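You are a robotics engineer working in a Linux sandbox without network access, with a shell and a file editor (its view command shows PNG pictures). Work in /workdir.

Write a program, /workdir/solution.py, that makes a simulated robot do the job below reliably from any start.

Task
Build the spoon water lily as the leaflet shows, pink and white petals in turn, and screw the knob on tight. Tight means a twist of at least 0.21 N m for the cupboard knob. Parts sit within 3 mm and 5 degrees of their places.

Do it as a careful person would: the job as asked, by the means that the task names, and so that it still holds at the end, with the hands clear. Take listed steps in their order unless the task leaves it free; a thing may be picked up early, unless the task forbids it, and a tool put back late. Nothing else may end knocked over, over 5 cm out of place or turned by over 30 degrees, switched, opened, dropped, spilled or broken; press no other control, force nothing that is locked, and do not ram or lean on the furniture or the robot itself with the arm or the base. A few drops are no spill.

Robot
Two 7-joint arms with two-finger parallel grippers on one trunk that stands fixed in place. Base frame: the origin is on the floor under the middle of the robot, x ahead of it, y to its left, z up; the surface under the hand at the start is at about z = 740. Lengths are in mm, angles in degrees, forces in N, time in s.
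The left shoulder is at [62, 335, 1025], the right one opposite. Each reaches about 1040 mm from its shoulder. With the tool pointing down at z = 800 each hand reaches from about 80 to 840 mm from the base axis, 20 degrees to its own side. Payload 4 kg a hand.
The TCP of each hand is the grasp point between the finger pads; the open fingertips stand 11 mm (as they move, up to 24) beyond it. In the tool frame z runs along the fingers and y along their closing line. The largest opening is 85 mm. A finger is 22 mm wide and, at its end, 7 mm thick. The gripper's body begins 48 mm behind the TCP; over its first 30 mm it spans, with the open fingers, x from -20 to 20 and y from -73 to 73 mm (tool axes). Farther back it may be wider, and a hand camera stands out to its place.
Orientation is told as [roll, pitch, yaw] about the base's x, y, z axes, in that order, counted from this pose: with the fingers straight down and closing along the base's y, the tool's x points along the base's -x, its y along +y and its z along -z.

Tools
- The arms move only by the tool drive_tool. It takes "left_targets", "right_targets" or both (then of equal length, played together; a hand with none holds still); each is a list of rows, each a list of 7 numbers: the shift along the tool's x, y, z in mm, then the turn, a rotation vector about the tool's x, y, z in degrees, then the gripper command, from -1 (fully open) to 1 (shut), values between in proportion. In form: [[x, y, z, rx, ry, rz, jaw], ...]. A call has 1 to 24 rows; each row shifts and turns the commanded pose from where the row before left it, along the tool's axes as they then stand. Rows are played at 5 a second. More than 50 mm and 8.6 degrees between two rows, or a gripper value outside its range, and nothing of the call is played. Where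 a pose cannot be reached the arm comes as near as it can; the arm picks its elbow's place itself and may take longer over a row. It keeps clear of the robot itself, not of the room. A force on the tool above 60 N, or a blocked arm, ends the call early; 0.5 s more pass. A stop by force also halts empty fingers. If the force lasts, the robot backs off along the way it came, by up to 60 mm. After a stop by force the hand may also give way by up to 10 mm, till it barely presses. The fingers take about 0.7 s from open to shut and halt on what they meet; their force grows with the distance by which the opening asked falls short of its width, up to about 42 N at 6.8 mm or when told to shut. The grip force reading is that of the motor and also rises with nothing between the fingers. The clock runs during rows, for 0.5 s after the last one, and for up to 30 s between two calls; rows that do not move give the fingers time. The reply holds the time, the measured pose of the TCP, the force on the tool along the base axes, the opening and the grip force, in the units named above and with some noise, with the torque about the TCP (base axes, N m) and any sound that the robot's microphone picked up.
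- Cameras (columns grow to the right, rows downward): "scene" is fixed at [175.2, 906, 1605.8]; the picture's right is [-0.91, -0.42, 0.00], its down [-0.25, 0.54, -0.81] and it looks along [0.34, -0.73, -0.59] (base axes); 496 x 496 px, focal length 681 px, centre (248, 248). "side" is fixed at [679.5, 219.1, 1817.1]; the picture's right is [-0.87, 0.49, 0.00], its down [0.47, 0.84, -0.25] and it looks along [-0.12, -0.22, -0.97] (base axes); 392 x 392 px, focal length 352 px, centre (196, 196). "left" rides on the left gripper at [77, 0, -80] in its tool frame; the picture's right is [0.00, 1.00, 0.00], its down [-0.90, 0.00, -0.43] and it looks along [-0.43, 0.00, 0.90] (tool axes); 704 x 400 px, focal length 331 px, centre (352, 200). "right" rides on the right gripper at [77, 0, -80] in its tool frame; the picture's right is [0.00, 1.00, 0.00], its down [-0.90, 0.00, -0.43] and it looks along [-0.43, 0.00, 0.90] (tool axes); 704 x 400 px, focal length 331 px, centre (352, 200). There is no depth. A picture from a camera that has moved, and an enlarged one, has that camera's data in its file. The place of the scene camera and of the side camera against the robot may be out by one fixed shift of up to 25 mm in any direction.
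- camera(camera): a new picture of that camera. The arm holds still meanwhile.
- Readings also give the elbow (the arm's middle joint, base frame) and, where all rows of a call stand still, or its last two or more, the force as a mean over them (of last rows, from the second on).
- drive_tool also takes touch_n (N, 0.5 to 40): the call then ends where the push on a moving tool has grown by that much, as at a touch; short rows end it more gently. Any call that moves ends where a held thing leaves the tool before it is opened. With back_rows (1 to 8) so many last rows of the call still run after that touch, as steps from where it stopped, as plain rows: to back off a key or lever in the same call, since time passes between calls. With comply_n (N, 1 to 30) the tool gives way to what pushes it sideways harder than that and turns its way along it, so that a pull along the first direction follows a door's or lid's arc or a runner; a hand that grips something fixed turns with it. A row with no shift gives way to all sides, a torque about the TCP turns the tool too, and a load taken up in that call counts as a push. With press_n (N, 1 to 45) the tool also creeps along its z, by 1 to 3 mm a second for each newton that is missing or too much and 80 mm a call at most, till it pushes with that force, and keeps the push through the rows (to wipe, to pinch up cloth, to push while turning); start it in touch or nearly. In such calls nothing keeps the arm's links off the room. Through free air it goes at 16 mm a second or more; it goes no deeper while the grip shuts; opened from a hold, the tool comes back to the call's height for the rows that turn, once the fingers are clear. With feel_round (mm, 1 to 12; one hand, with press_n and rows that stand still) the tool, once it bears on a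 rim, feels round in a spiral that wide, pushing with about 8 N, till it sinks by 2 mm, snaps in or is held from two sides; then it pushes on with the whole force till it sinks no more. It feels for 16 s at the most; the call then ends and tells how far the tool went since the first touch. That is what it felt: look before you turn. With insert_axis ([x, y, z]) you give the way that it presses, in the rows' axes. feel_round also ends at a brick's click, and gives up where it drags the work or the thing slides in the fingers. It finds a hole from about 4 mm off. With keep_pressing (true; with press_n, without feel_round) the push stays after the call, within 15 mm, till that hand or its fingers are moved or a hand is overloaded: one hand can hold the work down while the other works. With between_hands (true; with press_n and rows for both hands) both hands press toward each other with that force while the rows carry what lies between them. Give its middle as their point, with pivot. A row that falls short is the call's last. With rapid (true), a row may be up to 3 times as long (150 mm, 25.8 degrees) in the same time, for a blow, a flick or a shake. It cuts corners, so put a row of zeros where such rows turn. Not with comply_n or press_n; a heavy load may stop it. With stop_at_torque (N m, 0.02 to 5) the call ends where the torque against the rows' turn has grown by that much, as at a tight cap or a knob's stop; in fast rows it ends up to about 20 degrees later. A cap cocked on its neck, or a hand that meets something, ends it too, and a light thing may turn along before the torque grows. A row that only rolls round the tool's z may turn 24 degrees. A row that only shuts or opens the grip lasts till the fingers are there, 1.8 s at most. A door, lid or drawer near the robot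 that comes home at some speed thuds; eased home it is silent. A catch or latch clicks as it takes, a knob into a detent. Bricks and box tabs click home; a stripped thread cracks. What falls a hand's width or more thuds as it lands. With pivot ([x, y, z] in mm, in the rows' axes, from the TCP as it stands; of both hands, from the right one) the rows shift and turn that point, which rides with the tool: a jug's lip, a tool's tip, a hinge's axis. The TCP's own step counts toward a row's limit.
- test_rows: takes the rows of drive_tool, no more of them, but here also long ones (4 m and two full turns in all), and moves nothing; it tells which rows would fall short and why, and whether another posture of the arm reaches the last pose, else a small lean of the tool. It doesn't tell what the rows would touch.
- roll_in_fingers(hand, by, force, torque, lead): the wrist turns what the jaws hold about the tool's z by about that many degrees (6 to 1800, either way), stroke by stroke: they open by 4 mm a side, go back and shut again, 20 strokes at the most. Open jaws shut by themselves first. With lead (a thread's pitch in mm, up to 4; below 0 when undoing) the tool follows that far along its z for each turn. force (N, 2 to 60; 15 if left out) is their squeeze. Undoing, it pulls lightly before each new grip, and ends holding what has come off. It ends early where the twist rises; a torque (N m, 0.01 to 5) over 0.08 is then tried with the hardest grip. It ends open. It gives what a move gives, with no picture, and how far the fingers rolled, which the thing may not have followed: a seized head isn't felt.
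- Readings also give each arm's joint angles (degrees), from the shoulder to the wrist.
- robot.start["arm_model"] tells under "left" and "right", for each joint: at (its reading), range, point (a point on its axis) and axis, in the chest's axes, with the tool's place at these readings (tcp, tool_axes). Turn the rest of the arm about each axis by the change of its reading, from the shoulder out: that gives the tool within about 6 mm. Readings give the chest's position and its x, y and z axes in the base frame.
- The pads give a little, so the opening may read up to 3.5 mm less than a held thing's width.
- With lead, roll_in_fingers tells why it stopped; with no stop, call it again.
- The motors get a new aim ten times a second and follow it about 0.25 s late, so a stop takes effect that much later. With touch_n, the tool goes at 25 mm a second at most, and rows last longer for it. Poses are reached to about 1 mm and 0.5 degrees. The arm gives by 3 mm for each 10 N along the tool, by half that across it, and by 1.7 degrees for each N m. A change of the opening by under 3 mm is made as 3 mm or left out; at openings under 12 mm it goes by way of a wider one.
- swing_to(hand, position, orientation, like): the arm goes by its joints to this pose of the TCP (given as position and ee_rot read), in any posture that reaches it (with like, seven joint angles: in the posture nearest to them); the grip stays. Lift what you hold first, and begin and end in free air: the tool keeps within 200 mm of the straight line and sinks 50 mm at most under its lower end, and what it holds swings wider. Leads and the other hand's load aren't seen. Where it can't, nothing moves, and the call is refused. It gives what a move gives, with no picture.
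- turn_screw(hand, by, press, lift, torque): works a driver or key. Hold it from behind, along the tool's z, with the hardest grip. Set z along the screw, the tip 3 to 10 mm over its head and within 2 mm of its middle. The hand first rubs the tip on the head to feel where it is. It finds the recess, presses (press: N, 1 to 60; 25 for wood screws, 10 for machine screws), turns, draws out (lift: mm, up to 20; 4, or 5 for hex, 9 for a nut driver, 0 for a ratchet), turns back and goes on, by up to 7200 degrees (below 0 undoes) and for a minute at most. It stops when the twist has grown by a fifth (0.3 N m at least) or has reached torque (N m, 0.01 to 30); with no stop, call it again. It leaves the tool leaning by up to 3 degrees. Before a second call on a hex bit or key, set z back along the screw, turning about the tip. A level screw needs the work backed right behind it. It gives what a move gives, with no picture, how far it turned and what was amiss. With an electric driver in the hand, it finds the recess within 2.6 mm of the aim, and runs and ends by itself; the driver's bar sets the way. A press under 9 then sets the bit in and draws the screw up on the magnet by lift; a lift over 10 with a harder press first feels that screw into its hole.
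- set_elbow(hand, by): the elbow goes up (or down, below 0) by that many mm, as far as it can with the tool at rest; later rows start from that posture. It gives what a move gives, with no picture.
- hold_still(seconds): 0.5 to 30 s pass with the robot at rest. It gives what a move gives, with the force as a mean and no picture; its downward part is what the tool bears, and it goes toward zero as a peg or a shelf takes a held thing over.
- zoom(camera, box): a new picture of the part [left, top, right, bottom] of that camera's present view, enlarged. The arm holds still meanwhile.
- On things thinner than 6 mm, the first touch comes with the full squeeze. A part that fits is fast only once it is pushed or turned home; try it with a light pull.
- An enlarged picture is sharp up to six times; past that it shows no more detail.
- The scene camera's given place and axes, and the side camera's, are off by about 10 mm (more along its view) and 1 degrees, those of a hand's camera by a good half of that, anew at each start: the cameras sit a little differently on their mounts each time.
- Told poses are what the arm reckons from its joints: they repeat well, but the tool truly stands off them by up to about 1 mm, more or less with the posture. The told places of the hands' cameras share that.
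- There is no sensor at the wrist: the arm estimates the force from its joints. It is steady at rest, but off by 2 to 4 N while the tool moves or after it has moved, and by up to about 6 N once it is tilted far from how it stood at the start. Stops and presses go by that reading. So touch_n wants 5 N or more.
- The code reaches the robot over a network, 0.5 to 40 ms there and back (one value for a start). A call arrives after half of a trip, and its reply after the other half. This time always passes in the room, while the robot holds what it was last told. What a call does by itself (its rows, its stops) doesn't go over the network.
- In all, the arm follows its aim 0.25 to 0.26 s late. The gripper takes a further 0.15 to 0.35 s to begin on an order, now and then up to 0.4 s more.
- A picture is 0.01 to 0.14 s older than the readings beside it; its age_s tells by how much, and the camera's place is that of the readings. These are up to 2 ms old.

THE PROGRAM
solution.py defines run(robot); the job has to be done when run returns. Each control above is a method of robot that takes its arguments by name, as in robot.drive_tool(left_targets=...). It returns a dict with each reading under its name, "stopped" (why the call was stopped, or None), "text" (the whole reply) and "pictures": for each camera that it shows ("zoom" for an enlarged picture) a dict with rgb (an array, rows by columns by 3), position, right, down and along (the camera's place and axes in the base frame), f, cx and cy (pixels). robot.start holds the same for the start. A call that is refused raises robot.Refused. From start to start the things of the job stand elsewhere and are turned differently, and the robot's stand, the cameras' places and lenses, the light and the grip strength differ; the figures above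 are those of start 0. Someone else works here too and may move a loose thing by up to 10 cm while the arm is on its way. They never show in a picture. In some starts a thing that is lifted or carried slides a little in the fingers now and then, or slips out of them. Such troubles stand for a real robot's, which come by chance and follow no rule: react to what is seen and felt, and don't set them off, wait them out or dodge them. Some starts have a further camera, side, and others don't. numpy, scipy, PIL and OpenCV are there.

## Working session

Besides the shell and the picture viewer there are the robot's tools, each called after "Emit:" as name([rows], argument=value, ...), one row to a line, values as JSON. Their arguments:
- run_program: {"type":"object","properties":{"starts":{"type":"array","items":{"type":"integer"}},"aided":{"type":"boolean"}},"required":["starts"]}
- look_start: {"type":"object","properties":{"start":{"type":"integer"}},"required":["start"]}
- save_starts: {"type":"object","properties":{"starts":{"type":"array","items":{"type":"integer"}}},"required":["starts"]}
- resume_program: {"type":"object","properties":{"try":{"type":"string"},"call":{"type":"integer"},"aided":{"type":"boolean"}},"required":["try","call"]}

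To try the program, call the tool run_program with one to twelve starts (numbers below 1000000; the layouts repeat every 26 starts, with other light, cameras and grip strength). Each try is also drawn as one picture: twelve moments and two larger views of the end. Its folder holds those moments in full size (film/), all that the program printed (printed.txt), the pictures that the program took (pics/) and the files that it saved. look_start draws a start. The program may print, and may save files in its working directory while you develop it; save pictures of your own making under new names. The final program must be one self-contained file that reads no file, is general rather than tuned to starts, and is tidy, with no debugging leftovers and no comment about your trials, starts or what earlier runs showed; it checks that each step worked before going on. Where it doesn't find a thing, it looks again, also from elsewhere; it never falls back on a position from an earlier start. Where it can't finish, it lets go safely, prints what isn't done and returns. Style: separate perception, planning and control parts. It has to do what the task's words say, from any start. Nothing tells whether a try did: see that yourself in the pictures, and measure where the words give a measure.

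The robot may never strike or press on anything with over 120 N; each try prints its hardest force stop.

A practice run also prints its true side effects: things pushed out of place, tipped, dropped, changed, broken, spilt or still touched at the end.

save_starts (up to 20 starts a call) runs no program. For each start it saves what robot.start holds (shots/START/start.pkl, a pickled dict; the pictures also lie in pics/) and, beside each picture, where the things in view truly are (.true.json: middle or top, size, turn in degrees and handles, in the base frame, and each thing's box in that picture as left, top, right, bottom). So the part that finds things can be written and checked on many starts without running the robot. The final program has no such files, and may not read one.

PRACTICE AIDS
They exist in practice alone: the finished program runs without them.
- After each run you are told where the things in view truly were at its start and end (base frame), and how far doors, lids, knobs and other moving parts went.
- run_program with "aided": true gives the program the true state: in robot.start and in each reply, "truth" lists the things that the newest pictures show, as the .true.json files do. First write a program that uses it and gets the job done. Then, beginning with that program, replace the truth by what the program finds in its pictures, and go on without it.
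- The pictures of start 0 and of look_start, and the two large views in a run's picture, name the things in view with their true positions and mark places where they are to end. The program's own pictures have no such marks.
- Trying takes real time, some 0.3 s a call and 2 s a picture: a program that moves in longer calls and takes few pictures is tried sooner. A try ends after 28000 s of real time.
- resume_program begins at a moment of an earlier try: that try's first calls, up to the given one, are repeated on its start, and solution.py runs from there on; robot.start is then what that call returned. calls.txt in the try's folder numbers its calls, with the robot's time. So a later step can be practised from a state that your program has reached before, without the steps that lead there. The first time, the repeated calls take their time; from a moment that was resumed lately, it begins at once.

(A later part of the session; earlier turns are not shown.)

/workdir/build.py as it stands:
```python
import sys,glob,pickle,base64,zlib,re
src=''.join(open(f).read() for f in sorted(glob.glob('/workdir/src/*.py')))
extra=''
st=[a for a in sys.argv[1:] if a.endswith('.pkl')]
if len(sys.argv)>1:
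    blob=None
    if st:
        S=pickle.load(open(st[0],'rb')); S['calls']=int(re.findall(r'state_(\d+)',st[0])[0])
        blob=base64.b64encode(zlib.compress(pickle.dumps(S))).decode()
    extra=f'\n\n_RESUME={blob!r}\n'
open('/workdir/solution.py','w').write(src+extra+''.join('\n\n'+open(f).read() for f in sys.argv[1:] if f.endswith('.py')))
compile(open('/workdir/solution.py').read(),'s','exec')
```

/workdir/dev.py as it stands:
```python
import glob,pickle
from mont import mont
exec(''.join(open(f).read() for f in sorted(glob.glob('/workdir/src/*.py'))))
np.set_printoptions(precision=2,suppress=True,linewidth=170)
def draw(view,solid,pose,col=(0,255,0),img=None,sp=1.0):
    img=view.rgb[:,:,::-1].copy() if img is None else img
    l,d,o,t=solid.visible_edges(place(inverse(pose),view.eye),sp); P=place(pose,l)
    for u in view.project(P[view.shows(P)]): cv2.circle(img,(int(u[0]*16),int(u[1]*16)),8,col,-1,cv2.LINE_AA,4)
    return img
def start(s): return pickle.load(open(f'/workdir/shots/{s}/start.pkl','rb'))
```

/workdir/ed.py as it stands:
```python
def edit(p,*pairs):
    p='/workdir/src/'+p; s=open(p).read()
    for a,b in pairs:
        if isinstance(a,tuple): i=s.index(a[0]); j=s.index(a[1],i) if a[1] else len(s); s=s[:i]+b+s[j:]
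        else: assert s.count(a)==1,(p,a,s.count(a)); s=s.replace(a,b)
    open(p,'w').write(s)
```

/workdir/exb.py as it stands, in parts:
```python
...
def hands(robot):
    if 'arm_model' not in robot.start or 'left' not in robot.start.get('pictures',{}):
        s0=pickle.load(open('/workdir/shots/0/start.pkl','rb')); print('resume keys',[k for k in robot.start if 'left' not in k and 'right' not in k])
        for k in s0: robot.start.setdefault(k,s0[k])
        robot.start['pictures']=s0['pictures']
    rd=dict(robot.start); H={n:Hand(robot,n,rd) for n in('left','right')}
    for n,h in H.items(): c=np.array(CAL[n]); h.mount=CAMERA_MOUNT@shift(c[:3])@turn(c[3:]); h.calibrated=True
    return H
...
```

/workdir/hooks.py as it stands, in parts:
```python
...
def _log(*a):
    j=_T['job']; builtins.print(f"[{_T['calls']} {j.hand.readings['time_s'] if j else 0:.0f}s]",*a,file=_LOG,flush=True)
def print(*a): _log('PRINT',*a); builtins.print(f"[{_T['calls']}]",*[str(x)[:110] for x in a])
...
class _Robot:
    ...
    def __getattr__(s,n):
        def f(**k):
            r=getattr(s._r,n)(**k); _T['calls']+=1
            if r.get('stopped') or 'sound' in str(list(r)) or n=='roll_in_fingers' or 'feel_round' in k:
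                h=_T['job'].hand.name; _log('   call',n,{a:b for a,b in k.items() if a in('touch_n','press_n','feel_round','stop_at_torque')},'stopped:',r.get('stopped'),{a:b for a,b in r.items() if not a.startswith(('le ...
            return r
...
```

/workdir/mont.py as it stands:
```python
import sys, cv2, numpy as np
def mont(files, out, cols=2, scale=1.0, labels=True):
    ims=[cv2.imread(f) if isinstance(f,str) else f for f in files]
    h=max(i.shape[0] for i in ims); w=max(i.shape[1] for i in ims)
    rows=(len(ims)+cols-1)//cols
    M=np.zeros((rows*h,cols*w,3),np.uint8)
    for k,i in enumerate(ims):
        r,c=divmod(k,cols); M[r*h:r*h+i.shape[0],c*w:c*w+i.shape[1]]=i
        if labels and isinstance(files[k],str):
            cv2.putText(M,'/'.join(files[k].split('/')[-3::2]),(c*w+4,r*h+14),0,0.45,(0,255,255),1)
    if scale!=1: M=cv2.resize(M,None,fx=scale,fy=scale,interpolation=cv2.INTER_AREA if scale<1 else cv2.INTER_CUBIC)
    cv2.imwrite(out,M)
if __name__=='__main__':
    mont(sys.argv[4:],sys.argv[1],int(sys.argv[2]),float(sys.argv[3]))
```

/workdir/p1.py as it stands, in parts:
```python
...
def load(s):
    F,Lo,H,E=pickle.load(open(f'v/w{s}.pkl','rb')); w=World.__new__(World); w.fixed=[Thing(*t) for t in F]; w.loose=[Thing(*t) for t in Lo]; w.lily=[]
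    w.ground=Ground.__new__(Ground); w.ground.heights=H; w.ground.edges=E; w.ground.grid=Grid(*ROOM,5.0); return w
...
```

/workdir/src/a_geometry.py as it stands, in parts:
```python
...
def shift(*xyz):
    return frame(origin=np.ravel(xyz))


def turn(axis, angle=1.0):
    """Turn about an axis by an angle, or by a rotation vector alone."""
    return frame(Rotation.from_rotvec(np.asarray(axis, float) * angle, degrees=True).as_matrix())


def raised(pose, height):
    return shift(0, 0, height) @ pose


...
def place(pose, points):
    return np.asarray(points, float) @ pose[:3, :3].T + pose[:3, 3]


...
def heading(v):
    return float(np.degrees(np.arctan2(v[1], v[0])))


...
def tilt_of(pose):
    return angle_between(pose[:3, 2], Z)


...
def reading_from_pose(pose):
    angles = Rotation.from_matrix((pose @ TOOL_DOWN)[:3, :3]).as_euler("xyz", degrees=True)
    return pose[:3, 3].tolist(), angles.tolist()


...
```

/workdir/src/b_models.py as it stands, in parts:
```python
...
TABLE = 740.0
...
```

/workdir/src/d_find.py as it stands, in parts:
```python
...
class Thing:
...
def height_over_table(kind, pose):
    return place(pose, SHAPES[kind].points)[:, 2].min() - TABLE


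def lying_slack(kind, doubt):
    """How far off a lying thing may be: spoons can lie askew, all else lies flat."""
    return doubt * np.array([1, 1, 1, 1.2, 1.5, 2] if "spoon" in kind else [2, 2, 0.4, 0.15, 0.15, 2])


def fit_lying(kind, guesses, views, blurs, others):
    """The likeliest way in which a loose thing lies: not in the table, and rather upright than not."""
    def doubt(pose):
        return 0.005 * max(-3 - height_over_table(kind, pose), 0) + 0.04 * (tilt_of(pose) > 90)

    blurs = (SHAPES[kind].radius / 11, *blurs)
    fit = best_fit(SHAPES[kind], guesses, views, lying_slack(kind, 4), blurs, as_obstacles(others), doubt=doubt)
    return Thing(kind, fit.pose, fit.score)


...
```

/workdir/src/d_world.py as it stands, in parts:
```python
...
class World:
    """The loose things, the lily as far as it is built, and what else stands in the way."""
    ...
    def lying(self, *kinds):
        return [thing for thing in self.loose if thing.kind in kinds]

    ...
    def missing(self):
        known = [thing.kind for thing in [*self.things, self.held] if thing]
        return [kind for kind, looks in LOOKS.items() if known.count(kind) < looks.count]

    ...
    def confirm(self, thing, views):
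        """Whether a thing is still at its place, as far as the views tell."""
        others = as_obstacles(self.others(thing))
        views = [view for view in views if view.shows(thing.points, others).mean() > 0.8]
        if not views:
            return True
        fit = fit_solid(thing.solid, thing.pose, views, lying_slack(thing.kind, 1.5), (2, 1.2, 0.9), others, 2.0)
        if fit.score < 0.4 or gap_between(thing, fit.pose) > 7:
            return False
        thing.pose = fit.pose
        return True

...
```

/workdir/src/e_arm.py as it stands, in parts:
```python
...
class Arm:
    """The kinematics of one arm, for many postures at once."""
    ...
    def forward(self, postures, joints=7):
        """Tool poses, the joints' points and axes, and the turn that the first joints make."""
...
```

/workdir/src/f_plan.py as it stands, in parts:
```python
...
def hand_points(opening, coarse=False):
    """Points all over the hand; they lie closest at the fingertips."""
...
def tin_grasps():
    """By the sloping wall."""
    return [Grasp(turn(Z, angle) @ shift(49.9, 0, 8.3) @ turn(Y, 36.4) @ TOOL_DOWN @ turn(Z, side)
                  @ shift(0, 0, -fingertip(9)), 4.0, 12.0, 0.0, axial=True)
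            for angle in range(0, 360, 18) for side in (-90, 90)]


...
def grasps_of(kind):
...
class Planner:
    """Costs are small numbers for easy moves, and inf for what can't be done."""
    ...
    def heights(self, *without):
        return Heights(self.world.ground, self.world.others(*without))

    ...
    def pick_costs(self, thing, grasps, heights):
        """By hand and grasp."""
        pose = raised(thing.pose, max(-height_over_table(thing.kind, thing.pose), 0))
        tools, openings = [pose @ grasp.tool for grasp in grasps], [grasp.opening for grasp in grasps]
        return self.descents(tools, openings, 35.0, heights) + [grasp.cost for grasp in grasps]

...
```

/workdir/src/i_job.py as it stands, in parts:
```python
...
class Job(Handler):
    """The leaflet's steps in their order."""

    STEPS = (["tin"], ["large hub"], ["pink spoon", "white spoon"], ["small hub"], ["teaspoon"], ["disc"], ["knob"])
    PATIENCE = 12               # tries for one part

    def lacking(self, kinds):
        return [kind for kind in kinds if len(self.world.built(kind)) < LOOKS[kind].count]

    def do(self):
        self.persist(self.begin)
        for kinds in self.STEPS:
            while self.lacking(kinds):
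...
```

Emit:
run_program(starts=[0,1])

```text
start 0: the program ran to its end; ended at 195 s after 121 calls; force stops 0; side effects: none; picture: runs/026_start0/film.png
truly, at the start (base frame, mm): lily stand middle [654.0, -133.0, 795.0], turned -77.0 degrees; tart tin middle [396.0, -260.0, 748.0], turned -119.0 degrees; large hub middle [503.0, -536.0, 756.0], turned 174.0 degrees; soup spoon middle [414.0, 233.0, 743.0], turned -74.0 degrees; soup spoon middle [589.0, 327.0, 743.0], turned -172.0 degrees; soup spoon middle [501.0, -61.0, 743.0], turned -147.0 degrees; soup spoon middle [524.0, 128.0, 743.0], turned -85.0 degrees; soup spoon middle [662.0, 211.0, 763.0], turned -110.0 degrees; soup spoon middle [759.0, 260.0, 743.0], turned 110.0 degrees; soup spoon middle [822.0, 147.0, 743.0], turned 163.0 degrees; soup spoon middle [736.0, 2.0, 743.0], turned 116.0 degrees; small hub middle [479.0, -406.0, 761.0], turned -51.0 degrees; teaspoon middle [729.0, -423.0, 760.0], turned -156.0 degrees; teaspoon middle [721.0, -294.0, 760.0], turned -86.0 degrees; teaspoon middle [868.0, -415.0, 742.0], turned 50.0 degrees; teaspoon middle [768.0, -370.0, 742.0], turned 12.0 degrees
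truly, at the end (base frame, mm): lily stand middle [654.0, -133.0, 795.0], turned -77.0 degrees; tart tin middle [396.0, -260.0, 748.0], turned -119.0 degrees; large hub middle [503.0, -536.0, 756.0], turned 174.0 degrees; soup spoon middle [414.0, 233.0, 743.0], turned -74.0 degrees; soup spoon middle [589.0, 327.0, 743.0], turned -172.0 degrees; soup spoon middle [501.0, -61.0, 743.0], turned -147.0 degrees; soup spoon middle [524.0, 128.0, 743.0], turned -85.0 degrees; soup spoon middle [662.0, 211.0, 763.0], turned -110.0 degrees; soup spoon middle [759.0, 260.0, 743.0], turned 110.0 degrees; soup spoon middle [822.0, 147.0, 743.0], turned 163.0 degrees; soup spoon middle [736.0, 2.0, 743.0], turned 116.0 degrees; small hub middle [479.0, -406.0, 761.0], turned -51.0 degrees; teaspoon middle [729.0, -423.0, 760.0], turned -156.0 degrees; teaspoon middle [721.0, -294.0, 760.0], turned -86.0 degrees; teaspoon middle [868.0, -415.0, 742.0], turned 50.0 degrees; teaspoon middle [768.0, -370.0, 742.0], turned 12.0 degrees
[120] Trying again: there is less room round the tin than it seemed.
[121] Stopped: no tin can be taken. Not built in: tin, large hub, pink spoon, white spoon, small hub, teaspoon, disc

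start 1: the program ran to its end; ended at 261 s after 152 calls; force stops 0; side effects: none; picture: runs/026_start1/film.png
truly, at the start (base frame, mm): lily stand middle [668.0, -66.0, 795.0], turned 82.0 degrees; tart tin middle [544.0, -219.0, 748.0], turned -93.0 degrees; large hub middle [381.0, -159.0, 756.0], turned 94.0 degrees; soup spoon middle [442.0, 81.0, 743.0], turned -51.0 degrees; soup spoon middle [460.0, 168.0, 743.0], turned -156.0 degrees; soup spoon middle [508.0, -35.0, 743.0], turned 177.0 degrees; soup spoon middle [634.0, 187.0, 763.0], turned -167.0 degrees; soup spoon middle [696.0, 311.0, 743.0], turned 75.0 degrees; soup spoon middle [884.0, 260.0, 743.0], turned -152.0 degrees; soup spoon middle [650.0, 456.0, 743.0], turned -166.0 degrees; soup spoon middle [712.0, 57.0, 743.0], turned 130.0 degrees; small hub middle [558.0, -384.0, 761.0], turned -110.0 degrees; teaspoon middle [656.0, -166.0, 742.0], turned -58.0 degrees; teaspoon middle [568.0, -456.0, 742.0], turned -175.0 degrees; teaspoon middle [769.0, -410.0, 742.0], turned -166.0 degrees; teaspoon middle [337.0, -342.0, 742.0], turned 70.0 degrees
truly, at the end (base frame, mm): lily stand middle [668.0, -66.0, 795.0], turned 82.0 degrees; tart tin middle [544.0, -219.0, 748.0], turned -93.0 degrees; large hub middle [381.0, -159.0, 756.0], turned 94.0 degrees; soup spoon middle [442.0, 81.0, 743.0], turned -51.0 degrees; soup spoon middle [460.0, 168.0, 743.0], turned -156.0 degrees; soup spoon middle [508.0, -35.0, 743.0], turned 177.0 degrees; soup spoon middle [634.0, 187.0, 763.0], turned -167.0 degrees; soup spoon middle [696.0, 311.0, 743.0], turned 75.0 degrees; soup spoon middle [884.0, 260.0, 743.0], turned -152.0 degrees; soup spoon middle [650.0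, 456.0, 743.0], turned -166.0 degrees; soup spoon middle [712.0, 57.0, 743.0], turned 130.0 degrees; small hub middle [558.0, -384.0, 761.0], turned -110.0 degrees; teaspoon middle [656.0, -166.0, 742.0], turned -58.0 degrees; teaspoon middle [568.0, -456.0, 742.0], turned -175.0 degrees; teaspoon middle [769.0, -410.0, 742.0], turned -166.0 degrees; teaspoon middle [337.0, -342.0, 742.0], turned 70.0 degrees
[151] Trying again: there is less room round the tin than it seemed.
[152] Stopped: no tin can be taken. Not built in: tin, large hub, pink spoon, white spoon, small hub, teaspoon, disc
```

```bash
cd /workdir; for d in runs/026*; do echo $d; cut -c1-200 $d/log.txt | head -70; done
```

```text
runs/026_start0
[32 48s]    calibrate_on teaspoon [ 507.3 -300.3  743.4] yaw13.2 tilt27.8 True d=[-3.37 -4.02 -3.63] r=[-0.3  0.6 -0.3] miss (6, np.float64(0.32))  
[87 126s]    calibrate_on pink spoon [519.7 171.8 742.6] yaw-84.8 tilt22.9 True d=[-7.1  -0.69 -7.14] r=[-0.1 -0.4 -0.5] miss (6, np.float64(0.28))  
[109 144s]    survey missing []  cpu38
[109 144s] TAKE left tin [ 396.6 -260.2  739.2] yaw7.2 tilt1.1 pitch13 roll34 w4 lean36 direct slot None cost 0.1
[120 193s]    close_in d=[ 0.38 -0.55 -0.41] r=[-0.7 -0.6  0.3] score 0.64 n1056 
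[120 193s] PRINT Trying again: there is less room round the tin than it seemed.
[121 195s] PRINT Stopped: no tin can be taken. Not built in: tin, large hub, pink spoon, white spoon, small hub, teaspoon, disc, knob.
[121 195s] END cpu 40
runs/026_start1
[33 58s]    calibrate_on teaspoon [ 641.4 -136.4  741.6] yaw-58.6 tilt28.7 True d=[ -2.71   4.51 -10.49] r=[-0.1 -0.3 -0.4] miss (6, np.float64(0.23))  
[84 132s]    calibrate_on pink spoon [673.1 196.6 751.9] yaw-166.3 tilt6.8 False d=[0. 0. 0.] r=[0. 0. 0.] miss (6, np.float64(0.9))  
[116 187s]    calibrate_on pink spoon [500.5 185.5 742.8] yaw-156.1 tilt23.1 True d=[-4.86 -4.88  4.57] r=[-0.5  0.   0.1] miss (6, np.float64(0.39))  
[138 205s]    survey missing []  cpu42
[138 205s] TAKE right tin [ 544.3 -219.5  738.2] yaw-3.2 tilt2.3 pitch23 roll-29 w4 lean34 direct slot None cost 0.4
[151 259s]    close_in d=[-0.27  0.66  0.33] r=[1.5 1.1 0.2] score 0.63 n1090 
[151 259s] PRINT Trying again: there is less room round the tin than it seemed.
[152 261s] PRINT Stopped: no tin can be taken. Not built in: tin, large hub, pink spoon, white spoon, small hub, teaspoon, disc, knob.
[152 261s] END cpu 47
```

```bash
cd /workdir && cat > st.py <<'EOF'
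from dev import *
def state(f):
    S=pickle.load(open(f,'rb')); w=World(); w.fixed,w.loose,w.lily=([Thing(*t) for t in S[k]] for k in('fixed','loose','lily')); w.ground.heights=S['H'].astype(np.float32); w.ground.edges=S['E']
    return w,Planner(w,{h:Arm(S['start'],h) for h in('left','right')}),S
def pd(p): return f"{p[:3,3].round(1)} yaw{heading(p[:,0]):.1f} tilt{tilt_of(p):.1f}"
EOF
python - <<'EOF'
from st import *
for f in ('runs/026_start0/state_0109.pkl','runs/026_start0/state_0121.pkl'):
    w,P,S=state(f); t,=w.lying('tin'); print(pd(t.pose),height_over_table('tin',t.pose),len(w.loose),w.missing())
    G=grasps_of('tin'); print(P.pick_costs(t,G,P.heights(t)).round(1))
    pose=raised(t.pose,max(-height_over_table('tin',t.pose),0))
    print([round(place(pose@g.tool,hand_points(12))[:,2].min()-TABLE,1) for g in G])
EOF
```

```text
[ 396.6 -260.2  739.2] yaw7.2 tilt1.1 -1.6554982097227366 21 []
[[inf inf inf inf 0.1 0.2 0.1 0.3 0.1 0.4 0.3 0.3 0.7 1.  inf inf inf inf inf inf inf inf inf inf inf inf inf inf inf inf inf inf inf inf inf inf inf inf inf inf]
 [inf inf inf inf 0.1 0.1 0.1 0.1 0.1 0.1 0.1 0.1 0.1 0.1 0.5 0.5 inf inf inf inf inf inf inf inf inf inf inf inf inf inf inf inf inf inf inf inf inf inf inf inf]]
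[np.float64(0.7), np.float64(0.7), np.float64(1.0), np.float64(1.0), np.float64(1.4), np.float64(1.4), np.float64(1.8), np.float64(1.8), np.float64(2.1), np.float64(2.1), np.float64(2.4), np.float64(2.4), np.float64(2.6), np.float64(2.6), np.float64(2.6), np.float64(2.6), np.float64(2.4), np.float64(2.4), np.float64(2.2), np.float64(2.2), np.float64(1.8), np.float64(1.8), np.float64(1.4), np.float64(1.4), np.float64(1.1), np.float64(1.1), np.float64(0.7), np.float64(0.7), np.float64(0.5), np.float64(0.5), np.float64(0.3), np.float64(0.3), np.float64(0.2), np.float64(0.2), np.float64(0.2), np.float64(0.2), np.float64(0.3), np.float64(0.3), np.float64(0.4), np.float64(0.4)]
[ 396.2 -259.7  740. ] yaw7.2 tilt0.2 -0.182807691586504 21 []
[[inf inf inf inf inf inf inf inf inf inf inf inf inf inf inf inf inf inf inf inf inf inf inf inf inf inf inf inf inf inf inf inf inf inf inf inf inf inf inf inf]
 [inf inf inf inf inf inf inf inf inf inf inf inf inf inf inf inf inf inf inf inf inf inf inf inf inf inf inf inf inf inf inf inf inf inf inf inf inf inf inf inf]]
[np.float64(0.6), np.float64(0.6), np.float64(0.6), np.float64(0.6), np.float64(0.7), np.float64(0.7), np.float64(0.8), np.float64(0.8), np.float64(0.8), np.float64(0.8), np.float64(0.9), np.float64(0.9), np.float64(0.9), np.float64(0.9), np.float64(1.0), np.float64(1.0), np.float64(0.9), np.float64(0.9), np.float64(0.9), np.float64(0.9), np.float64(0.8), np.float64(0.8), np.float64(0.8), np.float64(0.8), np.float64(0.7), np.float64(0.7), np.float64(0.6), np.float64(0.6), np.float64(0.6), np.float64(0.6), np.float64(0.5), np.float64(0.5), np.float64(0.5), np.float64(0.5), np.float64(0.5), np.float64(0.5), np.float64(0.5), np.float64(0.5), np.float64(0.5), np.float64(0.5)]
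```

```bash
cd /workdir && python - <<'EOF'
from ed import edit
edit('d_find.py',('''def lying_slack(kind, doubt):''','''def settled(kind, pose):
    """The pose of a lying thing, freed of what can only be an error of measurement."""
    if "spoon" not in kind and tilt_of(pose) < 8:
        pose = shift(pose[:3, 3]) @ turn(Z, heading(pose[:, 0]))
    return raised(pose, max(-height_over_table(kind, pose), 0))


def lying_slack(kind, doubt):'''),
('    return Thing(kind, fit.pose, fit.score)\n','    return Thing(kind, settled(kind, fit.pose), fit.score)\n'))
edit('d_world.py',('        thing.pose = fit.pose\n','        thing.pose = settled(thing.kind, fit.pose)\n'))
edit('f_plan.py',('        pose = raised(thing.pose, max(-height_over_table(thing.kind, thing.pose), 0))\n','        pose = settled(thing.kind, thing.pose)\n'),
('shift(49.9, 0, 8.3)','shift(50.4, 0, 9.0)'))
EOF
python build.py hooks.py runs/026_start0/state_0109.pkl; sed -n 105,112p runs/026_start0/calls.txt | cut -c1-150
```

```text
105 143.6 s camera
106 143.6 s zoom
107 143.6 s zoom
108 143.6 s zoom
109 143.6 s zoom
110 177.7 s swing_to
111 181.8 s swing_to
112 182.8 s hold_still
```

Emit:
resume_program(try="026_start0", call=109)

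```text
start 0: the program ran to its end; ended at 503 s after 273 calls; force stops 0; side effects: sl low spoon1 is still touched; picture: runs/027_start0/film.png
truly, at the start (base frame, mm): lily stand middle [654.0, -133.0, 795.0], turned -77.0 degrees; tart tin middle [396.0, -260.0, 748.0], turned -119.0 degrees; large hub middle [503.0, -536.0, 756.0], turned 174.0 degrees; soup spoon middle [414.0, 233.0, 743.0], turned -74.0 degrees; soup spoon middle [589.0, 327.0, 743.0], turned -172.0 degrees; soup spoon middle [501.0, -61.0, 743.0], turned -147.0 degrees; soup spoon middle [524.0, 128.0, 743.0], turned -85.0 degrees; soup spoon middle [662.0, 211.0, 763.0], turned -110.0 degrees; soup spoon middle [759.0, 260.0, 743.0], turned 110.0 degrees; soup spoon middle [822.0, 147.0, 743.0], turned 163.0 degrees; soup spoon middle [736.0, 2.0, 743.0], turned 116.0 degrees; small hub middle [479.0, -406.0, 761.0], turned -51.0 degrees; teaspoon middle [729.0, -423.0, 760.0], turned -156.0 degrees; teaspoon middle [721.0, -294.0, 760.0], turned -86.0 degrees; teaspoon middle [868.0, -415.0, 742.0], turned 50.0 degrees; teaspoon middle [768.0, -370.0, 742.0], turned 12.0 degrees
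truly, at the end (base frame, mm): lily stand middle [654.0, -133.0, 795.0], turned -77.0 degrees; tart tin middle [654.0, -132.0, 770.0], turned -96.0 degrees; large hub middle [653.0, -133.0, 780.0], turned 180.0 degrees; soup spoon middle [604.0, -83.0, 787.0], turned 135.0 degrees; soup spoon middle [607.0, 332.0, 987.0], turned -173.0 degrees; soup spoon middle [501.0, -61.0, 743.0], turned -147.0 degrees; soup spoon middle [653.0, -202.0, 787.0], turned -90.0 degrees; soup spoon middle [662.0, 211.0, 763.0], turned -110.0 degrees; soup spoon middle [584.0, -132.0, 787.0], turned 180.0 degrees; soup spoon middle [822.0, 147.0, 743.0], turned 163.0 degrees; soup spoon middle [736.0, 2.0, 743.0], turned 116.0 degrees; small hub middle [479.0, -406.0, 761.0], turned -51.0 degrees; teaspoon middle [729.0, -423.0, 760.0], turned -156.0 degrees; teaspoon middle [721.0, -294.0, 760.0], turned -86.0 degrees; teaspoon middle [868.0, -415.0, 742.0], turned 50.0 degrees; teaspoon middle [768.0, -370.0, 742.0], turned 12.0 degrees
[357] Trying again: a swing was refused: it found no way there; nothing moved.
[359] Trying again: a swing was refused: it found no way there; nothing moved.
[360] Trying again: a swing was refused: it found no way there; nothing moved.
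[361] Trying again: a swing was refused: it found no way there; nothing moved.
[362] Trying again: a swing was refused: it found no way there; nothing moved.
[363] Trying again: a swing was refused: it found no way there; nothing moved.
[364] Trying again: a swing was refused: it found no way there; nothing moved.
[365] Trying again: a swing was refused: it found no way there; nothing moved.
[366] Trying again: a swing was refused: it found no way there; nothing moved.
[367] Trying again: a swing was refused: it found no way there; nothing moved.
[368] Trying again: a swing was refused: it found no way there; nothing moved.
[369] Trying again: a swing was refused: it found no way there; nothing moved.
[370] Stopped: a step keeps failing. Not built in: pink spoon, white spoon, small hub, teaspoon, disc, knob.
```

```bash
cd /workdir; d=$(ls -d runs/* | tail -1); echo $d; cut -c1-200 $d/log.txt | head -70
```

```text
runs/027_start0
[109 144s] TAKE left tin [ 396.6 -260.2  739.2] yaw7.2 tilt1.1 pitch23 roll29 w4 lean36 direct slot None cost 0.1
[120 164s]    close_in d=[ 0.48 -0.56 -0.41] r=[0.1 0.1 0.3] score 0.64 n1054 
[128 172s]    check_hold d=[0.48 0.26 3.7 ] r=[-3.7  2.9  0. ] score 0.62 n302 
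[128 172s]    take width 4.4  
[132 178s]    measure_base d=[-0.91  0.8   0.23] r=[ 0.2  0.1 -1.5] score 0.80 n383 
[134 179s]    check_hold d=[0.08 0.05 0.41] r=[-0.2  0.1  0. ] score 0.63 n300 
[138 183s]    check_hold d=[0.19 0.08 0.28] r=[-0. -0.  0.] score 0.62 n299 
[143 195s]    insert slot None lean 32 d=[ 1.31  0.13 -1.75] r=[-0.1  0.2  0.1] F=[-0.3 -0.3  4.3]  
[148 200s]    confirm d=[ 1.09  0.15 -1.74] r=[-0.1  0.4 -0. ] score 0.61 n516 
[148 200s] TAKE right large hub [ 503.7 -536.5  739.8] yaw-5.5 tilt0.4 pitch-0 roll-0 w30 lean0 direct slot None cost 0.3
[161 218s]    close_in d=[-0.01 -0.23  0.03] r=[-0.1 -0.  -0.1] score 0.82 n902 
[167 225s]    check_hold d=[ 0.21 -0.26  0.2 ] r=[-0.3 -0.1 -6.7] score 0.83 n336 
[167 225s]    take width 27.6  
[172 232s]    measure_base d=[ 0.8  -0.19  0.39] r=[ 0.  -0.2 -1.2] score 0.76 n247 
[174 233s]    check_hold d=[ 0.02 -0.11  0.11] r=[-0.  -0.1 -0.1] score 0.83 n337 
[178 236s]    check_hold d=[-0.1  -0.17  0.18] r=[-0.1  0.1  0. ] score 0.83 n337 
[186 250s]    insert slot None lean 1 d=[ 0.04  0.43 -1.29] r=[-0.1 -0.3  0.3] F=[-2.1 -0.9  3.9]  
[191 255s]    confirm d=[-0.28 -0.16 -0.52] r=[-0.4 -0.1  0.2] score 0.82 n365 
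[191 255s] TAKE right pink spoon [520.3 171.1 738. ] yaw-84.4 tilt21.2 pitch5 roll-0 w10 lean26 direct slot 6 cost 0.4
[206 283s]    close_in d=[ 0.12 -0.03 -0.3 ] r=[-0.7  1.7 -0.1] score 0.79 n250 
[216 294s]    check_hold d=[-0.23  0.01  0.2 ] r=[-0.2  0.3  0. ] score 0.74 n34 
[216 294s]    take width 10.0  
[222 300s]    measure_base d=[0.09 0.76 0.51] r=[0.  0.  0.1] score 0.81 n473 
[224 302s]    check_hold d=[0.03 0.01 0.01] r=[0.2 0.1 0.4] score 0.75 n35 
[228 306s]    check_hold d=[-0.53 -0.01  0.48] r=[0.1 0.5 0.2] score 0.75 n34 
[230 308s]    measure_base d=[ 0.09 -0.03 -0.61] r=[ 0.  0. -0.] score 0.81 n440 
[236 313s]    call drive_tool {'touch_n': 7} stopped: stopped in row 8 (right hand): the force on the tool changed by as much as was asked; the commanded pose now lies on the row's line, as far along 
[236 316s]    insert slot 6 lean 4 d=[-0.04 -0.06 -0.82] r=[-0.2  0.   0.1] F=[-2.3  1.5  2.6]  
[241 320s]    confirm d=[-1.36  0.06  0.75] r=[0.5 2.4 0.2] score 0.80 n82 
[241 320s] TAKE left white spoon [400.9 274.6 741.2] yaw-75.6 tilt24.2 pitch5 roll-0 w10 lean29 direct slot 3 cost 0.7
[256 348s]    close_in d=[ 0.04  1.38 -0.61] r=[ 4.  -0.3  1. ] score 0.81 n267 
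[263 355s]    check_hold d=[-0.35 -0.26  0.84] r=[-0.1  0.8  0.3] score 0.70 n27 
[263 355s]    take width 10.0  
[268 367s]    measure_base d=[-0.58  0.   -0.27] r=[-0.  0. -0.] score 0.84 n437 
[270 368s]    check_hold d=[-0.06  0.03  0.04] r=[0.2 0.1 0. ] score 0.73 n27 
[274 373s]    check_hold d=[-0.34 -0.04  0.41] r=[0.  0.4 0. ] score 0.74 n28 
[276 374s]    measure_base d=[-0.02 -0.04 -0.17] r=[-0.  0. -0.] score 0.84 n409 
[278 378s]    insert slot 3 lean 4 d=[-0.8   0.1  -0.22] r=[-0.   0.3 -0.2] F=[-0.3 -0.4  6.7]  
[283 382s]    confirm d=[-1.25  0.01  0.63] r=[ 0.1  2.2 -0.3] score 0.80 n83 
[283 382s] TAKE left pink spoon [775.6 220.2 740.3] yaw110.8 tilt22.5 pitch10 roll-0 w10 lean32 direct slot 4 cost 0.6
[295 403s]    close_in d=[-0.45  0.45  0.33] r=[1.4 0.7 0.4] score 0.80 n261 
[304 412s]    check_hold d=[0.07 0.33 0.  ] r=[ 0.5 -0.  -0.1] score 0.71 n29 
[304 412s]    take width 10.0  
[311 425s]    measure_base d=[-0.39  0.06  0.39] r=[ 0.   0.  -0.3] score 0.84 n395 
[313 426s]    check_hold d=[ 0.08 -0.03 -0.09] r=[ 0.  -0.1  0.1] score 0.74 n29 
[317 431s]    check_hold d=[-1.04 -0.13  1.19] r=[-0.1  1.4  0.1] score 0.75 n32 
[319 432s]    measure_base d=[ 0.24  0.16 -0.4 ] r=[-0.  -0.   0.1] score 0.84 n377 
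[326 439s]    call drive_tool {'touch_n': 7} stopped: stopped in row 8 (left hand): the force on the tool changed by as much as was asked; the commanded pose now lies on the row's line, as far along a
[326 442s]    insert slot 4 lean 9 d=[-0.56  0.26  0.93] r=[ 0.1 -0.3  0. ] F=[-0.2 -1.4  4.1]  
[331 446s]    confirm d=[-0.9   0.49  1.36] r=[ 0.1  2.5 -0.4] score 0.81 n91 
[331 446s] TAKE left pink spoon [630.8 333.6 741.5] yaw-172.4 tilt23.5 pitch15 roll-0 w10 lean38 direct slot 2 cost 0.9
[345 467s]    close_in d=[ 0.61  0.31 -1.33] r=[ 1.6 -0.6  0.7] score 0.81 n443 
[355 478s]    check_hold d=[ 0.46 -0.51 -0.12] r=[-0.  -0.1  0.3] score 0.81 n134 
[355 478s]    take width 10.0  
[357 482s] PRINT Trying again: a swing was refused: it found no way there; nothing moved.
[359 485s] PRINT Trying again: a swing was refused: it found no way there; nothing moved.
[360 486s] PRINT Trying again: a swing was refused: it found no way there; nothing moved.
[361 488s] PRINT Trying again: a swing was refused: it found no way there; nothing moved.
[362 490s] PRINT Trying again: a swing was refused: it found no way there; nothing moved.
[363 491s] PRINT Trying again: a swing was refused: it found no way there; nothing moved.
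[364 493s] PRINT Trying again: a swing was refused: it found no way there; nothing moved.
[365 494s] PRINT Trying again: a swing was refused: it found no way there; nothing moved.
[366 496s] PRINT Trying again: a swing was refused: it found no way there; nothing moved.
[367 498s] PRINT Trying again: a swing was refused: it found no way there; nothing moved.
[368 499s] PRINT Trying again: a swing was refused: it found no way there; nothing moved.
[369 501s] PRINT Trying again: a swing was refused: it found no way there; nothing moved.
[370 503s] PRINT Stopped: a step keeps failing. Not built in: pink spoon, white spoon, small hub, teaspoon, disc, knob.
[370 503s] END cpu 19
```

```bash
cd /workdir/runs/027_start0 && ls | head -60 | tr '\n' ' '; python ../../mont.py /workdir/v/m.jpg 3 0.6 fit_0128* fit_0132* fit_0138* fit_0148* fit_0172* fit_0178* fit_0206* fit_0216* fit_0222* fit_0228* fit_0230* fit_0241* fit_0317* fit_0331* fit_0355*; tail -18 calls.txt | head -8
```

```text
calls.txt film film.png fit fit_0120_close_in.jpg fit_0128_check_hold.jpg fit_0132_measure_base.jpg fit_0134_check_hold.jpg fit_0138_check_hold.jpg fit_0148_confirm.jpg fit_0161_close_in.jpg fit_0167_check_hold.jpg fit_0172_measure_base.jpg fit_0174_check_hold.jpg fit_0178_check_hold.jpg fit_0191_confirm.jpg fit_0206_close_in.jpg fit_0216_check_hold.jpg fit_0222_measure_base.jpg fit_0224_check_hold.jpg fit_0228_check_hold.jpg fit_0230_measure_base.jpg fit_0241_confirm.jpg fit_0256_close_in.jpg fit_0263_check_hold.jpg fit_0268_measure_base.jpg fit_0270_check_hold.jpg fit_0274_check_hold.jpg fit_0276_measure_base.jpg fit_0283_confirm.jpg fit_0295_close_in.jpg fit_0304_check_hold.jpg fit_0311_measure_base.jpg fit_0313_check_hold.jpg fit_0317_check_hold.jpg fit_0319_measure_base.jpg fit_0331_confirm.jpg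 fit_0345_close_in.jpg fit_0355_check_hold.jpg log.txt pics printed.txt solution.py state_0109.pkl state_0148.pkl state_0191.pkl state_0241.pkl state_0283.pkl state_0331.pkl state_0370.pkl 353 476.9 s drive_tool
354 477.9 s hold_still
355 477.9 s zoom
356 480.2 s drive_tool
357 481.9 s swing_to
358 483.5 s hold_still
359 484.6 s swing_to
360 486.1 s hold_still
```

View /workdir/v/m.jpg

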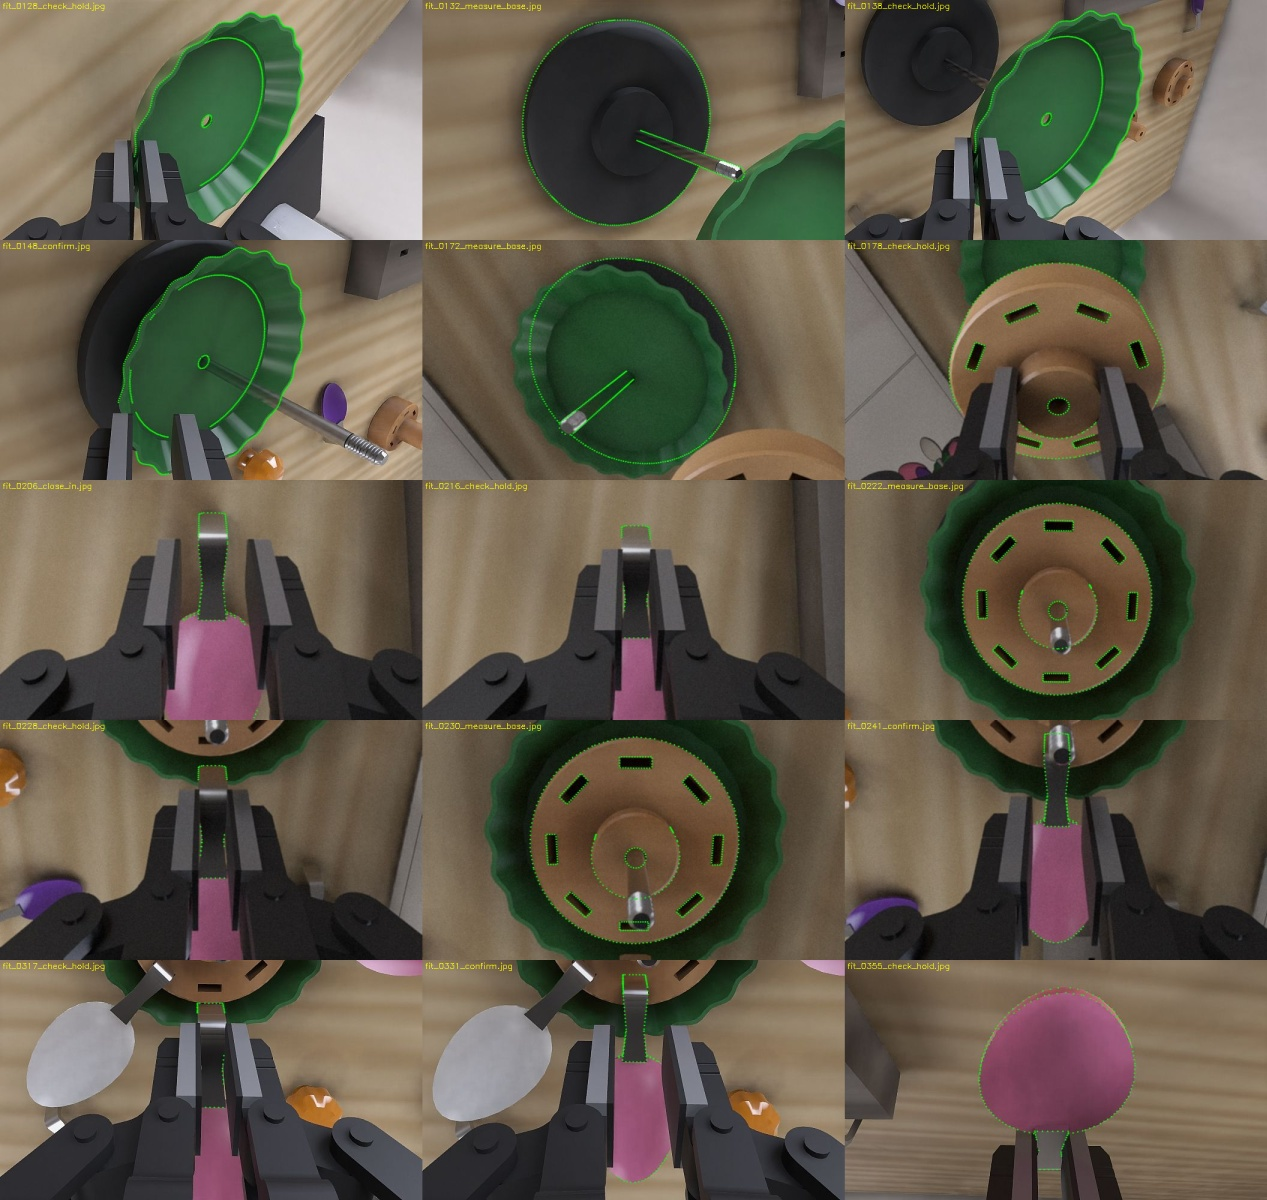

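```bash
cd /workdir && python - <<'EOF'
s=open('hooks.py').read()
s=s.replace("""            r=getattr(s._r,n)(**k); _T['calls']+=1
""","""            try: r=getattr(s._r,n)(**k)
            except s.Refused as e:
                h=_T['job'].hand; _log('   REFUSED',n,e,'from',h.posture,h.pose[:3,3],{a:np.array(b) for a,b in k.items() if a in('like','position','orientation')},'other',[(o.posture,o.pose[:3,3]) for o in _T['job'].hands.values() if o is not h]); raise
            _T['calls']+=1
""")
s=s.replace("'stopped:',r.get('stopped'),","'stopped:',str(r.get('stopped')).replace('the force on the tool changed by as much as was asked','touch').split('; the commanded')[0],")
open('hooks.py','w').write(s)
from ed import edit
edit('i_job.py',('PATIENCE = 12 ','PATIENCE = 3  '))
EOF
python build.py hooks.py runs/027_start0/state_0331.pkl
```

```text
(no output)
```

Emit:
resume_program(try="027_start0", call=331)

```text
start 0: the program ran to its end; ended at 485 s after 31 calls; force stops 0; side effects: sl low spoon1 is still touched; picture: runs/028_start0/film.png
truly, at the start (base frame, mm): lily stand middle [654.0, -133.0, 795.0], turned -77.0 degrees; tart tin middle [396.0, -260.0, 748.0], turned -119.0 degrees; large hub middle [503.0, -536.0, 756.0], turned 174.0 degrees; soup spoon middle [414.0, 233.0, 743.0], turned -74.0 degrees; soup spoon middle [589.0, 327.0, 743.0], turned -172.0 degrees; soup spoon middle [501.0, -61.0, 743.0], turned -147.0 degrees; soup spoon middle [524.0, 128.0, 743.0], turned -85.0 degrees; soup spoon middle [662.0, 211.0, 763.0], turned -110.0 degrees; soup spoon middle [759.0, 260.0, 743.0], turned 110.0 degrees; soup spoon middle [822.0, 147.0, 743.0], turned 163.0 degrees; soup spoon middle [736.0, 2.0, 743.0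], turned 116.0 degrees; small hub middle [479.0, -406.0, 761.0], turned -51.0 degrees; teaspoon middle [729.0, -423.0, 760.0], turned -156.0 degrees; teaspoon middle [721.0, -294.0, 760.0], turned -86.0 degrees; teaspoon middle [868.0, -415.0, 742.0], turned 50.0 degrees; teaspoon middle [768.0, -370.0, 742.0], turned 12.0 degrees
truly, at the end (base frame, mm): lily stand middle [654.0, -133.0, 795.0], turned -77.0 degrees; tart tin middle [654.0, -132.0, 770.0], turned -96.0 degrees; large hub middle [653.0, -133.0, 780.0], turned 180.0 degrees; soup spoon middle [604.0, -83.0, 787.0], turned 135.0 degrees; soup spoon middle [607.0, 331.0, 989.0], turned -172.0 degrees; soup spoon middle [501.0, -61.0, 743.0], turned -147.0 degrees; soup spoon middle [653.0, -202.0, 787.0], turned -90.0 degrees; soup spoon middle [662.0, 211.0, 763.0], turned -110.0 degrees; soup spoon middle [584.0, -132.0, 787.0], turned 180.0 degrees; soup spoon middle [822.0, 147.0, 743.0], turned 163.0 degrees; soup spoon middle [736.0, 2.0, 743.0], turned 116.0 degrees; small hub middle [479.0, -406.0, 761.0], turned -51.0 degrees; teaspoon middle [729.0, -423.0, 760.0], turned -156.0 degrees; teaspoon middle [721.0, -294.0, 760.0], turned -86.0 degrees; teaspoon middle [868.0, -415.0, 742.0], turned 50.0 degrees; teaspoon middle [768.0, -370.0, 742.0], turned 12.0 degrees
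[355] Trying again: a swing was refused: it found no way there; nothing moved.
[357] Trying again: a swing was refused: it found no way there; nothing moved.
[358] Trying again: a swing was refused: it found no way there; nothing moved.
[359] Stopped: a step keeps failing. Not built in: pink spoon, white spoon, small hub, teaspoon, disc, knob.
```

```bash
cd /workdir; d=$(ls -d runs/* | tail -1); echo $d; cut -c1-500 $d/log.txt | head -12
```

```text
runs/028_start0
[331 446s] TAKE left pink spoon [630.8 333.6 741.5] yaw-172.4 tilt23.5 pitch15 roll-0 w10 lean38 direct slot 2 cost 0.9
[345 468s]    close_in d=[ 0.86  0.24 -1.35] r=[ 1.6 -0.8  0.7] score 0.79 n442 
[353 476s]    check_hold d=[-0.08 -0.2  -0.19] r=[0.1 0.2 0.4] score 0.82 n132 
[353 476s]    take width 10.0  
[355 479s]    REFUSED swing_to it found no way there; nothing moved from [-14.4  20.7 -25.3 119.   93.7  19.3  79.6] [610.4 331.3 964.3] {'position': array([703.73, 296.92, 985.69]), 'orientation': array([-40.75,  -0.55, 112.26]), 'like': array([  2.59,  30.8 , -16.73,  92.93,  59.62,  37.6 ,  10.43])} other [(array([-18.7,  -4.7,   4.1, 116.1,   0.1,  68.5, 112.6]), array([ 300. , -430.2, 1019.7]))]
[355 479s] PRINT Trying again: a swing was refused: it found no way there; nothing moved.
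[357 482s]    REFUSED swing_to it found no way there; nothing moved from [-14.5  14.8 -25.4 118.8  93.2  19.2  80.1] [ 614.3  332.2 1020.3] {'position': array([ 704.22,  294.23, 1029.38]), 'orientation': array([-43.79,   1.16, 111.85]), 'like': array([  2.52,  26.87, -16.87,  92.67,  58.42,  37.6 ,  11.76])} other [(array([-18.7,  -4.7,   4.1, 116.1,   0.1,  68.4, 112.6]), array([ 299.9, -430.2, 1019.7]))]
[357 482s] PRINT Trying again: a swing was refused: it found no way there; nothing moved.
[358 483s]    REFUSED swing_to it found no way there; nothing moved from [-14.5  14.8 -25.4 118.9  93.2  19.2  80.1] [ 614.2  332.4 1020.2] {'position': array([ 703.71,  293.99, 1006.43]), 'orientation': array([-41.74,   0.39, 111.75]), 'like': array([  2.39,  28.87, -16.93,  92.6 ,  57.95,  37.53,  12.3 ])} other [(array([-18.7,  -4.7,   4.1, 116.1,   0.1,  68.4, 112.6]), array([ 300. , -430.2, 1019.8]))]
[358 483s] PRINT Trying again: a swing was refused: it found no way there; nothing moved.
[359 485s] PRINT Stopped: a step keeps failing. Not built in: pink spoon, white spoon, small hub, teaspoon, disc, knob.
[359 485s] END cpu 3
```

```bash
cd /workdir && cat > x1.py <<'EOF'
def run(robot):
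    j=Job(_Robot(robot)); h=j.hands['left']; a=h.posture; A=h.pose; b=np.array([  2.59,  30.8 , -16.73,  92.93,  59.62,  37.6 ,  10.43])
    _log(a)
    def go(q,like=True,T=None):
        T=h.arm.forward(q[None])[0][0] if T is None else T; p,o=reading_from_pose(T)
        try:
            r=robot.swing_to(hand='left',position=p,orientation=o,**({'like':q.tolist()} if like else {})); h.readings.update(r); _log('ok',q,'->',h.posture,r['time_s']); return True
        except robot.Refused as e: _log('refused',q,e); return False
    for m in ([1]*7,[.75]*7,[.5]*7,[.25]*7,[1,1,1,1,1,1,0],[1,1,1,1,0,1,1],[0,0,0,0,0,0,1],[1,1,1,1,0,0,0]):
        if go(a+np.array(m)*(b-a)): go(a,T=A)
    go(b,False)
EOF
python build.py hooks.py x1.py runs/027_start0/state_0331.pkl
```

```text
(no output)
```

Emit:
resume_program(try="028_start0", call=355)

```text
start 0: the program ran to its end; ended at 536 s after 16 calls; force stops 0; side effects: sl low spoon1 is still touched; picture: runs/029_start0/film.png
truly, at the start (base frame, mm): lily stand middle [654.0, -133.0, 795.0], turned -77.0 degrees; tart tin middle [396.0, -260.0, 748.0], turned -119.0 degrees; large hub middle [503.0, -536.0, 756.0], turned 174.0 degrees; soup spoon middle [414.0, 233.0, 743.0], turned -74.0 degrees; soup spoon middle [589.0, 327.0, 743.0], turned -172.0 degrees; soup spoon middle [501.0, -61.0, 743.0], turned -147.0 degrees; soup spoon middle [524.0, 128.0, 743.0], turned -85.0 degrees; soup spoon middle [662.0, 211.0, 763.0], turned -110.0 degrees; soup spoon middle [759.0, 260.0, 743.0], turned 110.0 degrees; soup spoon middle [822.0, 147.0, 743.0], turned 163.0 degrees; soup spoon middle [736.0, 2.0, 743.0], turned 116.0 degrees; small hub middle [479.0, -406.0, 761.0], turned -51.0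 degrees; teaspoon middle [729.0, -423.0, 760.0], turned -156.0 degrees; teaspoon middle [721.0, -294.0, 760.0], turned -86.0 degrees; teaspoon middle [868.0, -415.0, 742.0], turned 50.0 degrees; teaspoon middle [768.0, -370.0, 742.0], turned 12.0 degrees
truly, at the end (base frame, mm): lily stand middle [654.0, -133.0, 795.0], turned -77.0 degrees; tart tin middle [654.0, -132.0, 770.0], turned -96.0 degrees; large hub middle [653.0, -133.0, 780.0], turned 180.0 degrees; soup spoon middle [604.0, -83.0, 787.0], turned 135.0 degrees; soup spoon middle [724.0, 274.0, 974.0], turned -78.0 degrees; soup spoon middle [501.0, -61.0, 743.0], turned -147.0 degrees; soup spoon middle [653.0, -202.0, 787.0], turned -90.0 degrees; soup spoon middle [662.0, 211.0, 763.0], turned -110.0 degrees; soup spoon middle [584.0, -132.0, 787.0], turned 180.0 degrees; soup spoon middle [822.0, 147.0, 743.0], turned 163.0 degrees; soup spoon middle [736.0, 2.0, 743.0], turned 116.0 degrees; small hub middle [479.0, -406.0, 761.0], turned -51.0 degrees; teaspoon middle [729.0, -423.0, 760.0], turned -156.0 degrees; teaspoon middle [721.0, -294.0, 760.0], turned -86.0 degrees; teaspoon middle [868.0, -415.0, 742.0], turned 50.0 degrees; teaspoon middle [768.0, -370.0, 742.0], turned 12.0 degrees
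```

```bash
cd /workdir; d=$(ls -d runs/* | tail -1); echo $d; cut -c1-200 $d/log.txt | head -32
```

```text
runs/029_start0
[331 479s] [-14.4  20.7 -25.3 119.   93.7  19.3  79.6]
[331 479s] refused [  2.59  30.8  -16.73  92.93  59.62  37.6   10.43] it found no way there; nothing moved
[331 484s] ok [ -1.66  28.27 -18.87  99.45  68.14  33.03  27.72] -> [ -1.7  28.3 -18.8  99.5  68.1  33.   27.7] 484.1
[331 489s] ok [-14.4  20.7 -25.3 119.   93.7  19.3  79.6] -> [-12.5  20.4 -23.  118.9  92.8  18.8  80.1] 489.3
[331 493s] ok [ -5.9   25.75 -21.02 105.97  76.66  28.45  45.02] -> [ -5.2  25.7 -20.1 106.   76.5  28.2  44.9] 492.7
[331 496s] ok [-14.4  20.7 -25.3 119.   93.7  19.3  79.6] -> [-13.2  20.5 -23.6 119.2  94.3  18.6  78.6] 496.0
[331 498s] ok [-10.15  23.23 -23.16 112.48  85.18  23.88  62.31] -> [-10.   23.3 -23.3 112.6  85.8  24.3  61.7] 497.6
[331 499s] ok [-14.4  20.7 -25.3 119.   93.7  19.3  79.6] -> [-12.4  20.4 -22.9 119.   93.2  18.5  79.4] 499.1
[331 502s] ok [  2.59  30.8  -16.73  92.93  59.62  37.6   79.6 ] -> [  2.9  30.9 -16.3  92.9  59.6  37.6  79.6] 501.7
[331 504s] ok [-14.4  20.7 -25.3 119.   93.7  19.3  79.6] -> [-13.2  20.6 -23.7 119.2  94.9  18.7  78.3] 504.2
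[331 509s] ok [  2.59  30.8  -16.73  92.93  93.7   37.6   10.43] -> [  3.9  30.6 -14.8  92.8  92.6  36.8  10.6] 509.4
[331 514s] ok [-14.4  20.7 -25.3 119.   93.7  19.3  79.6] -> [-12.3  20.3 -22.5 118.9  92.6  18.2  80.1] 514.5
[331 520s] ok [-14.4   20.7  -25.3  119.    93.7   19.3   10.43] -> [-13.5  20.5 -24.1 118.9  93.   18.8  11.2] 520.3
[331 526s] ok [-14.4  20.7 -25.3 119.   93.7  19.3  79.6] -> [-12.4  20.2 -22.6 119.1  93.4  18.1  79.1] 526.1
[331 528s] ok [  2.59  30.8  -16.73  92.93  93.7   19.3   79.6 ] -> [  3.2  30.7 -15.6  92.9  93.2  18.6  79.7] 528.0
[331 530s] ok [-14.4  20.7 -25.3 119.   93.7  19.3  79.6] -> [-13.4  20.5 -23.8 119.1  93.7  18.7  79.2] 529.8
[331 536s] ok [  2.59  30.8  -16.73  92.93  59.62  37.6   10.43] -> [21.9 29.6 12.5 93.7 36.8 28.  27. ] 536.0
```

```bash
cd /workdir && python - <<'EOF'
s=open('x1.py').read()
s=s[:s.index('    for m in')]+'''    for m in (.5,.9,.95,1,1.05,1.1,1.2,1.5): go(a+m*(b-a))
    go(b); go(a,T=A); go(a+1.2*(b-a)); go(a,T=A); go(a+.9*(b-a))
'''
open('x1.py','w').write(s)
EOF
python build.py hooks.py x1.py runs/027_start0/state_0331.pkl
```

```text
(no output)
```

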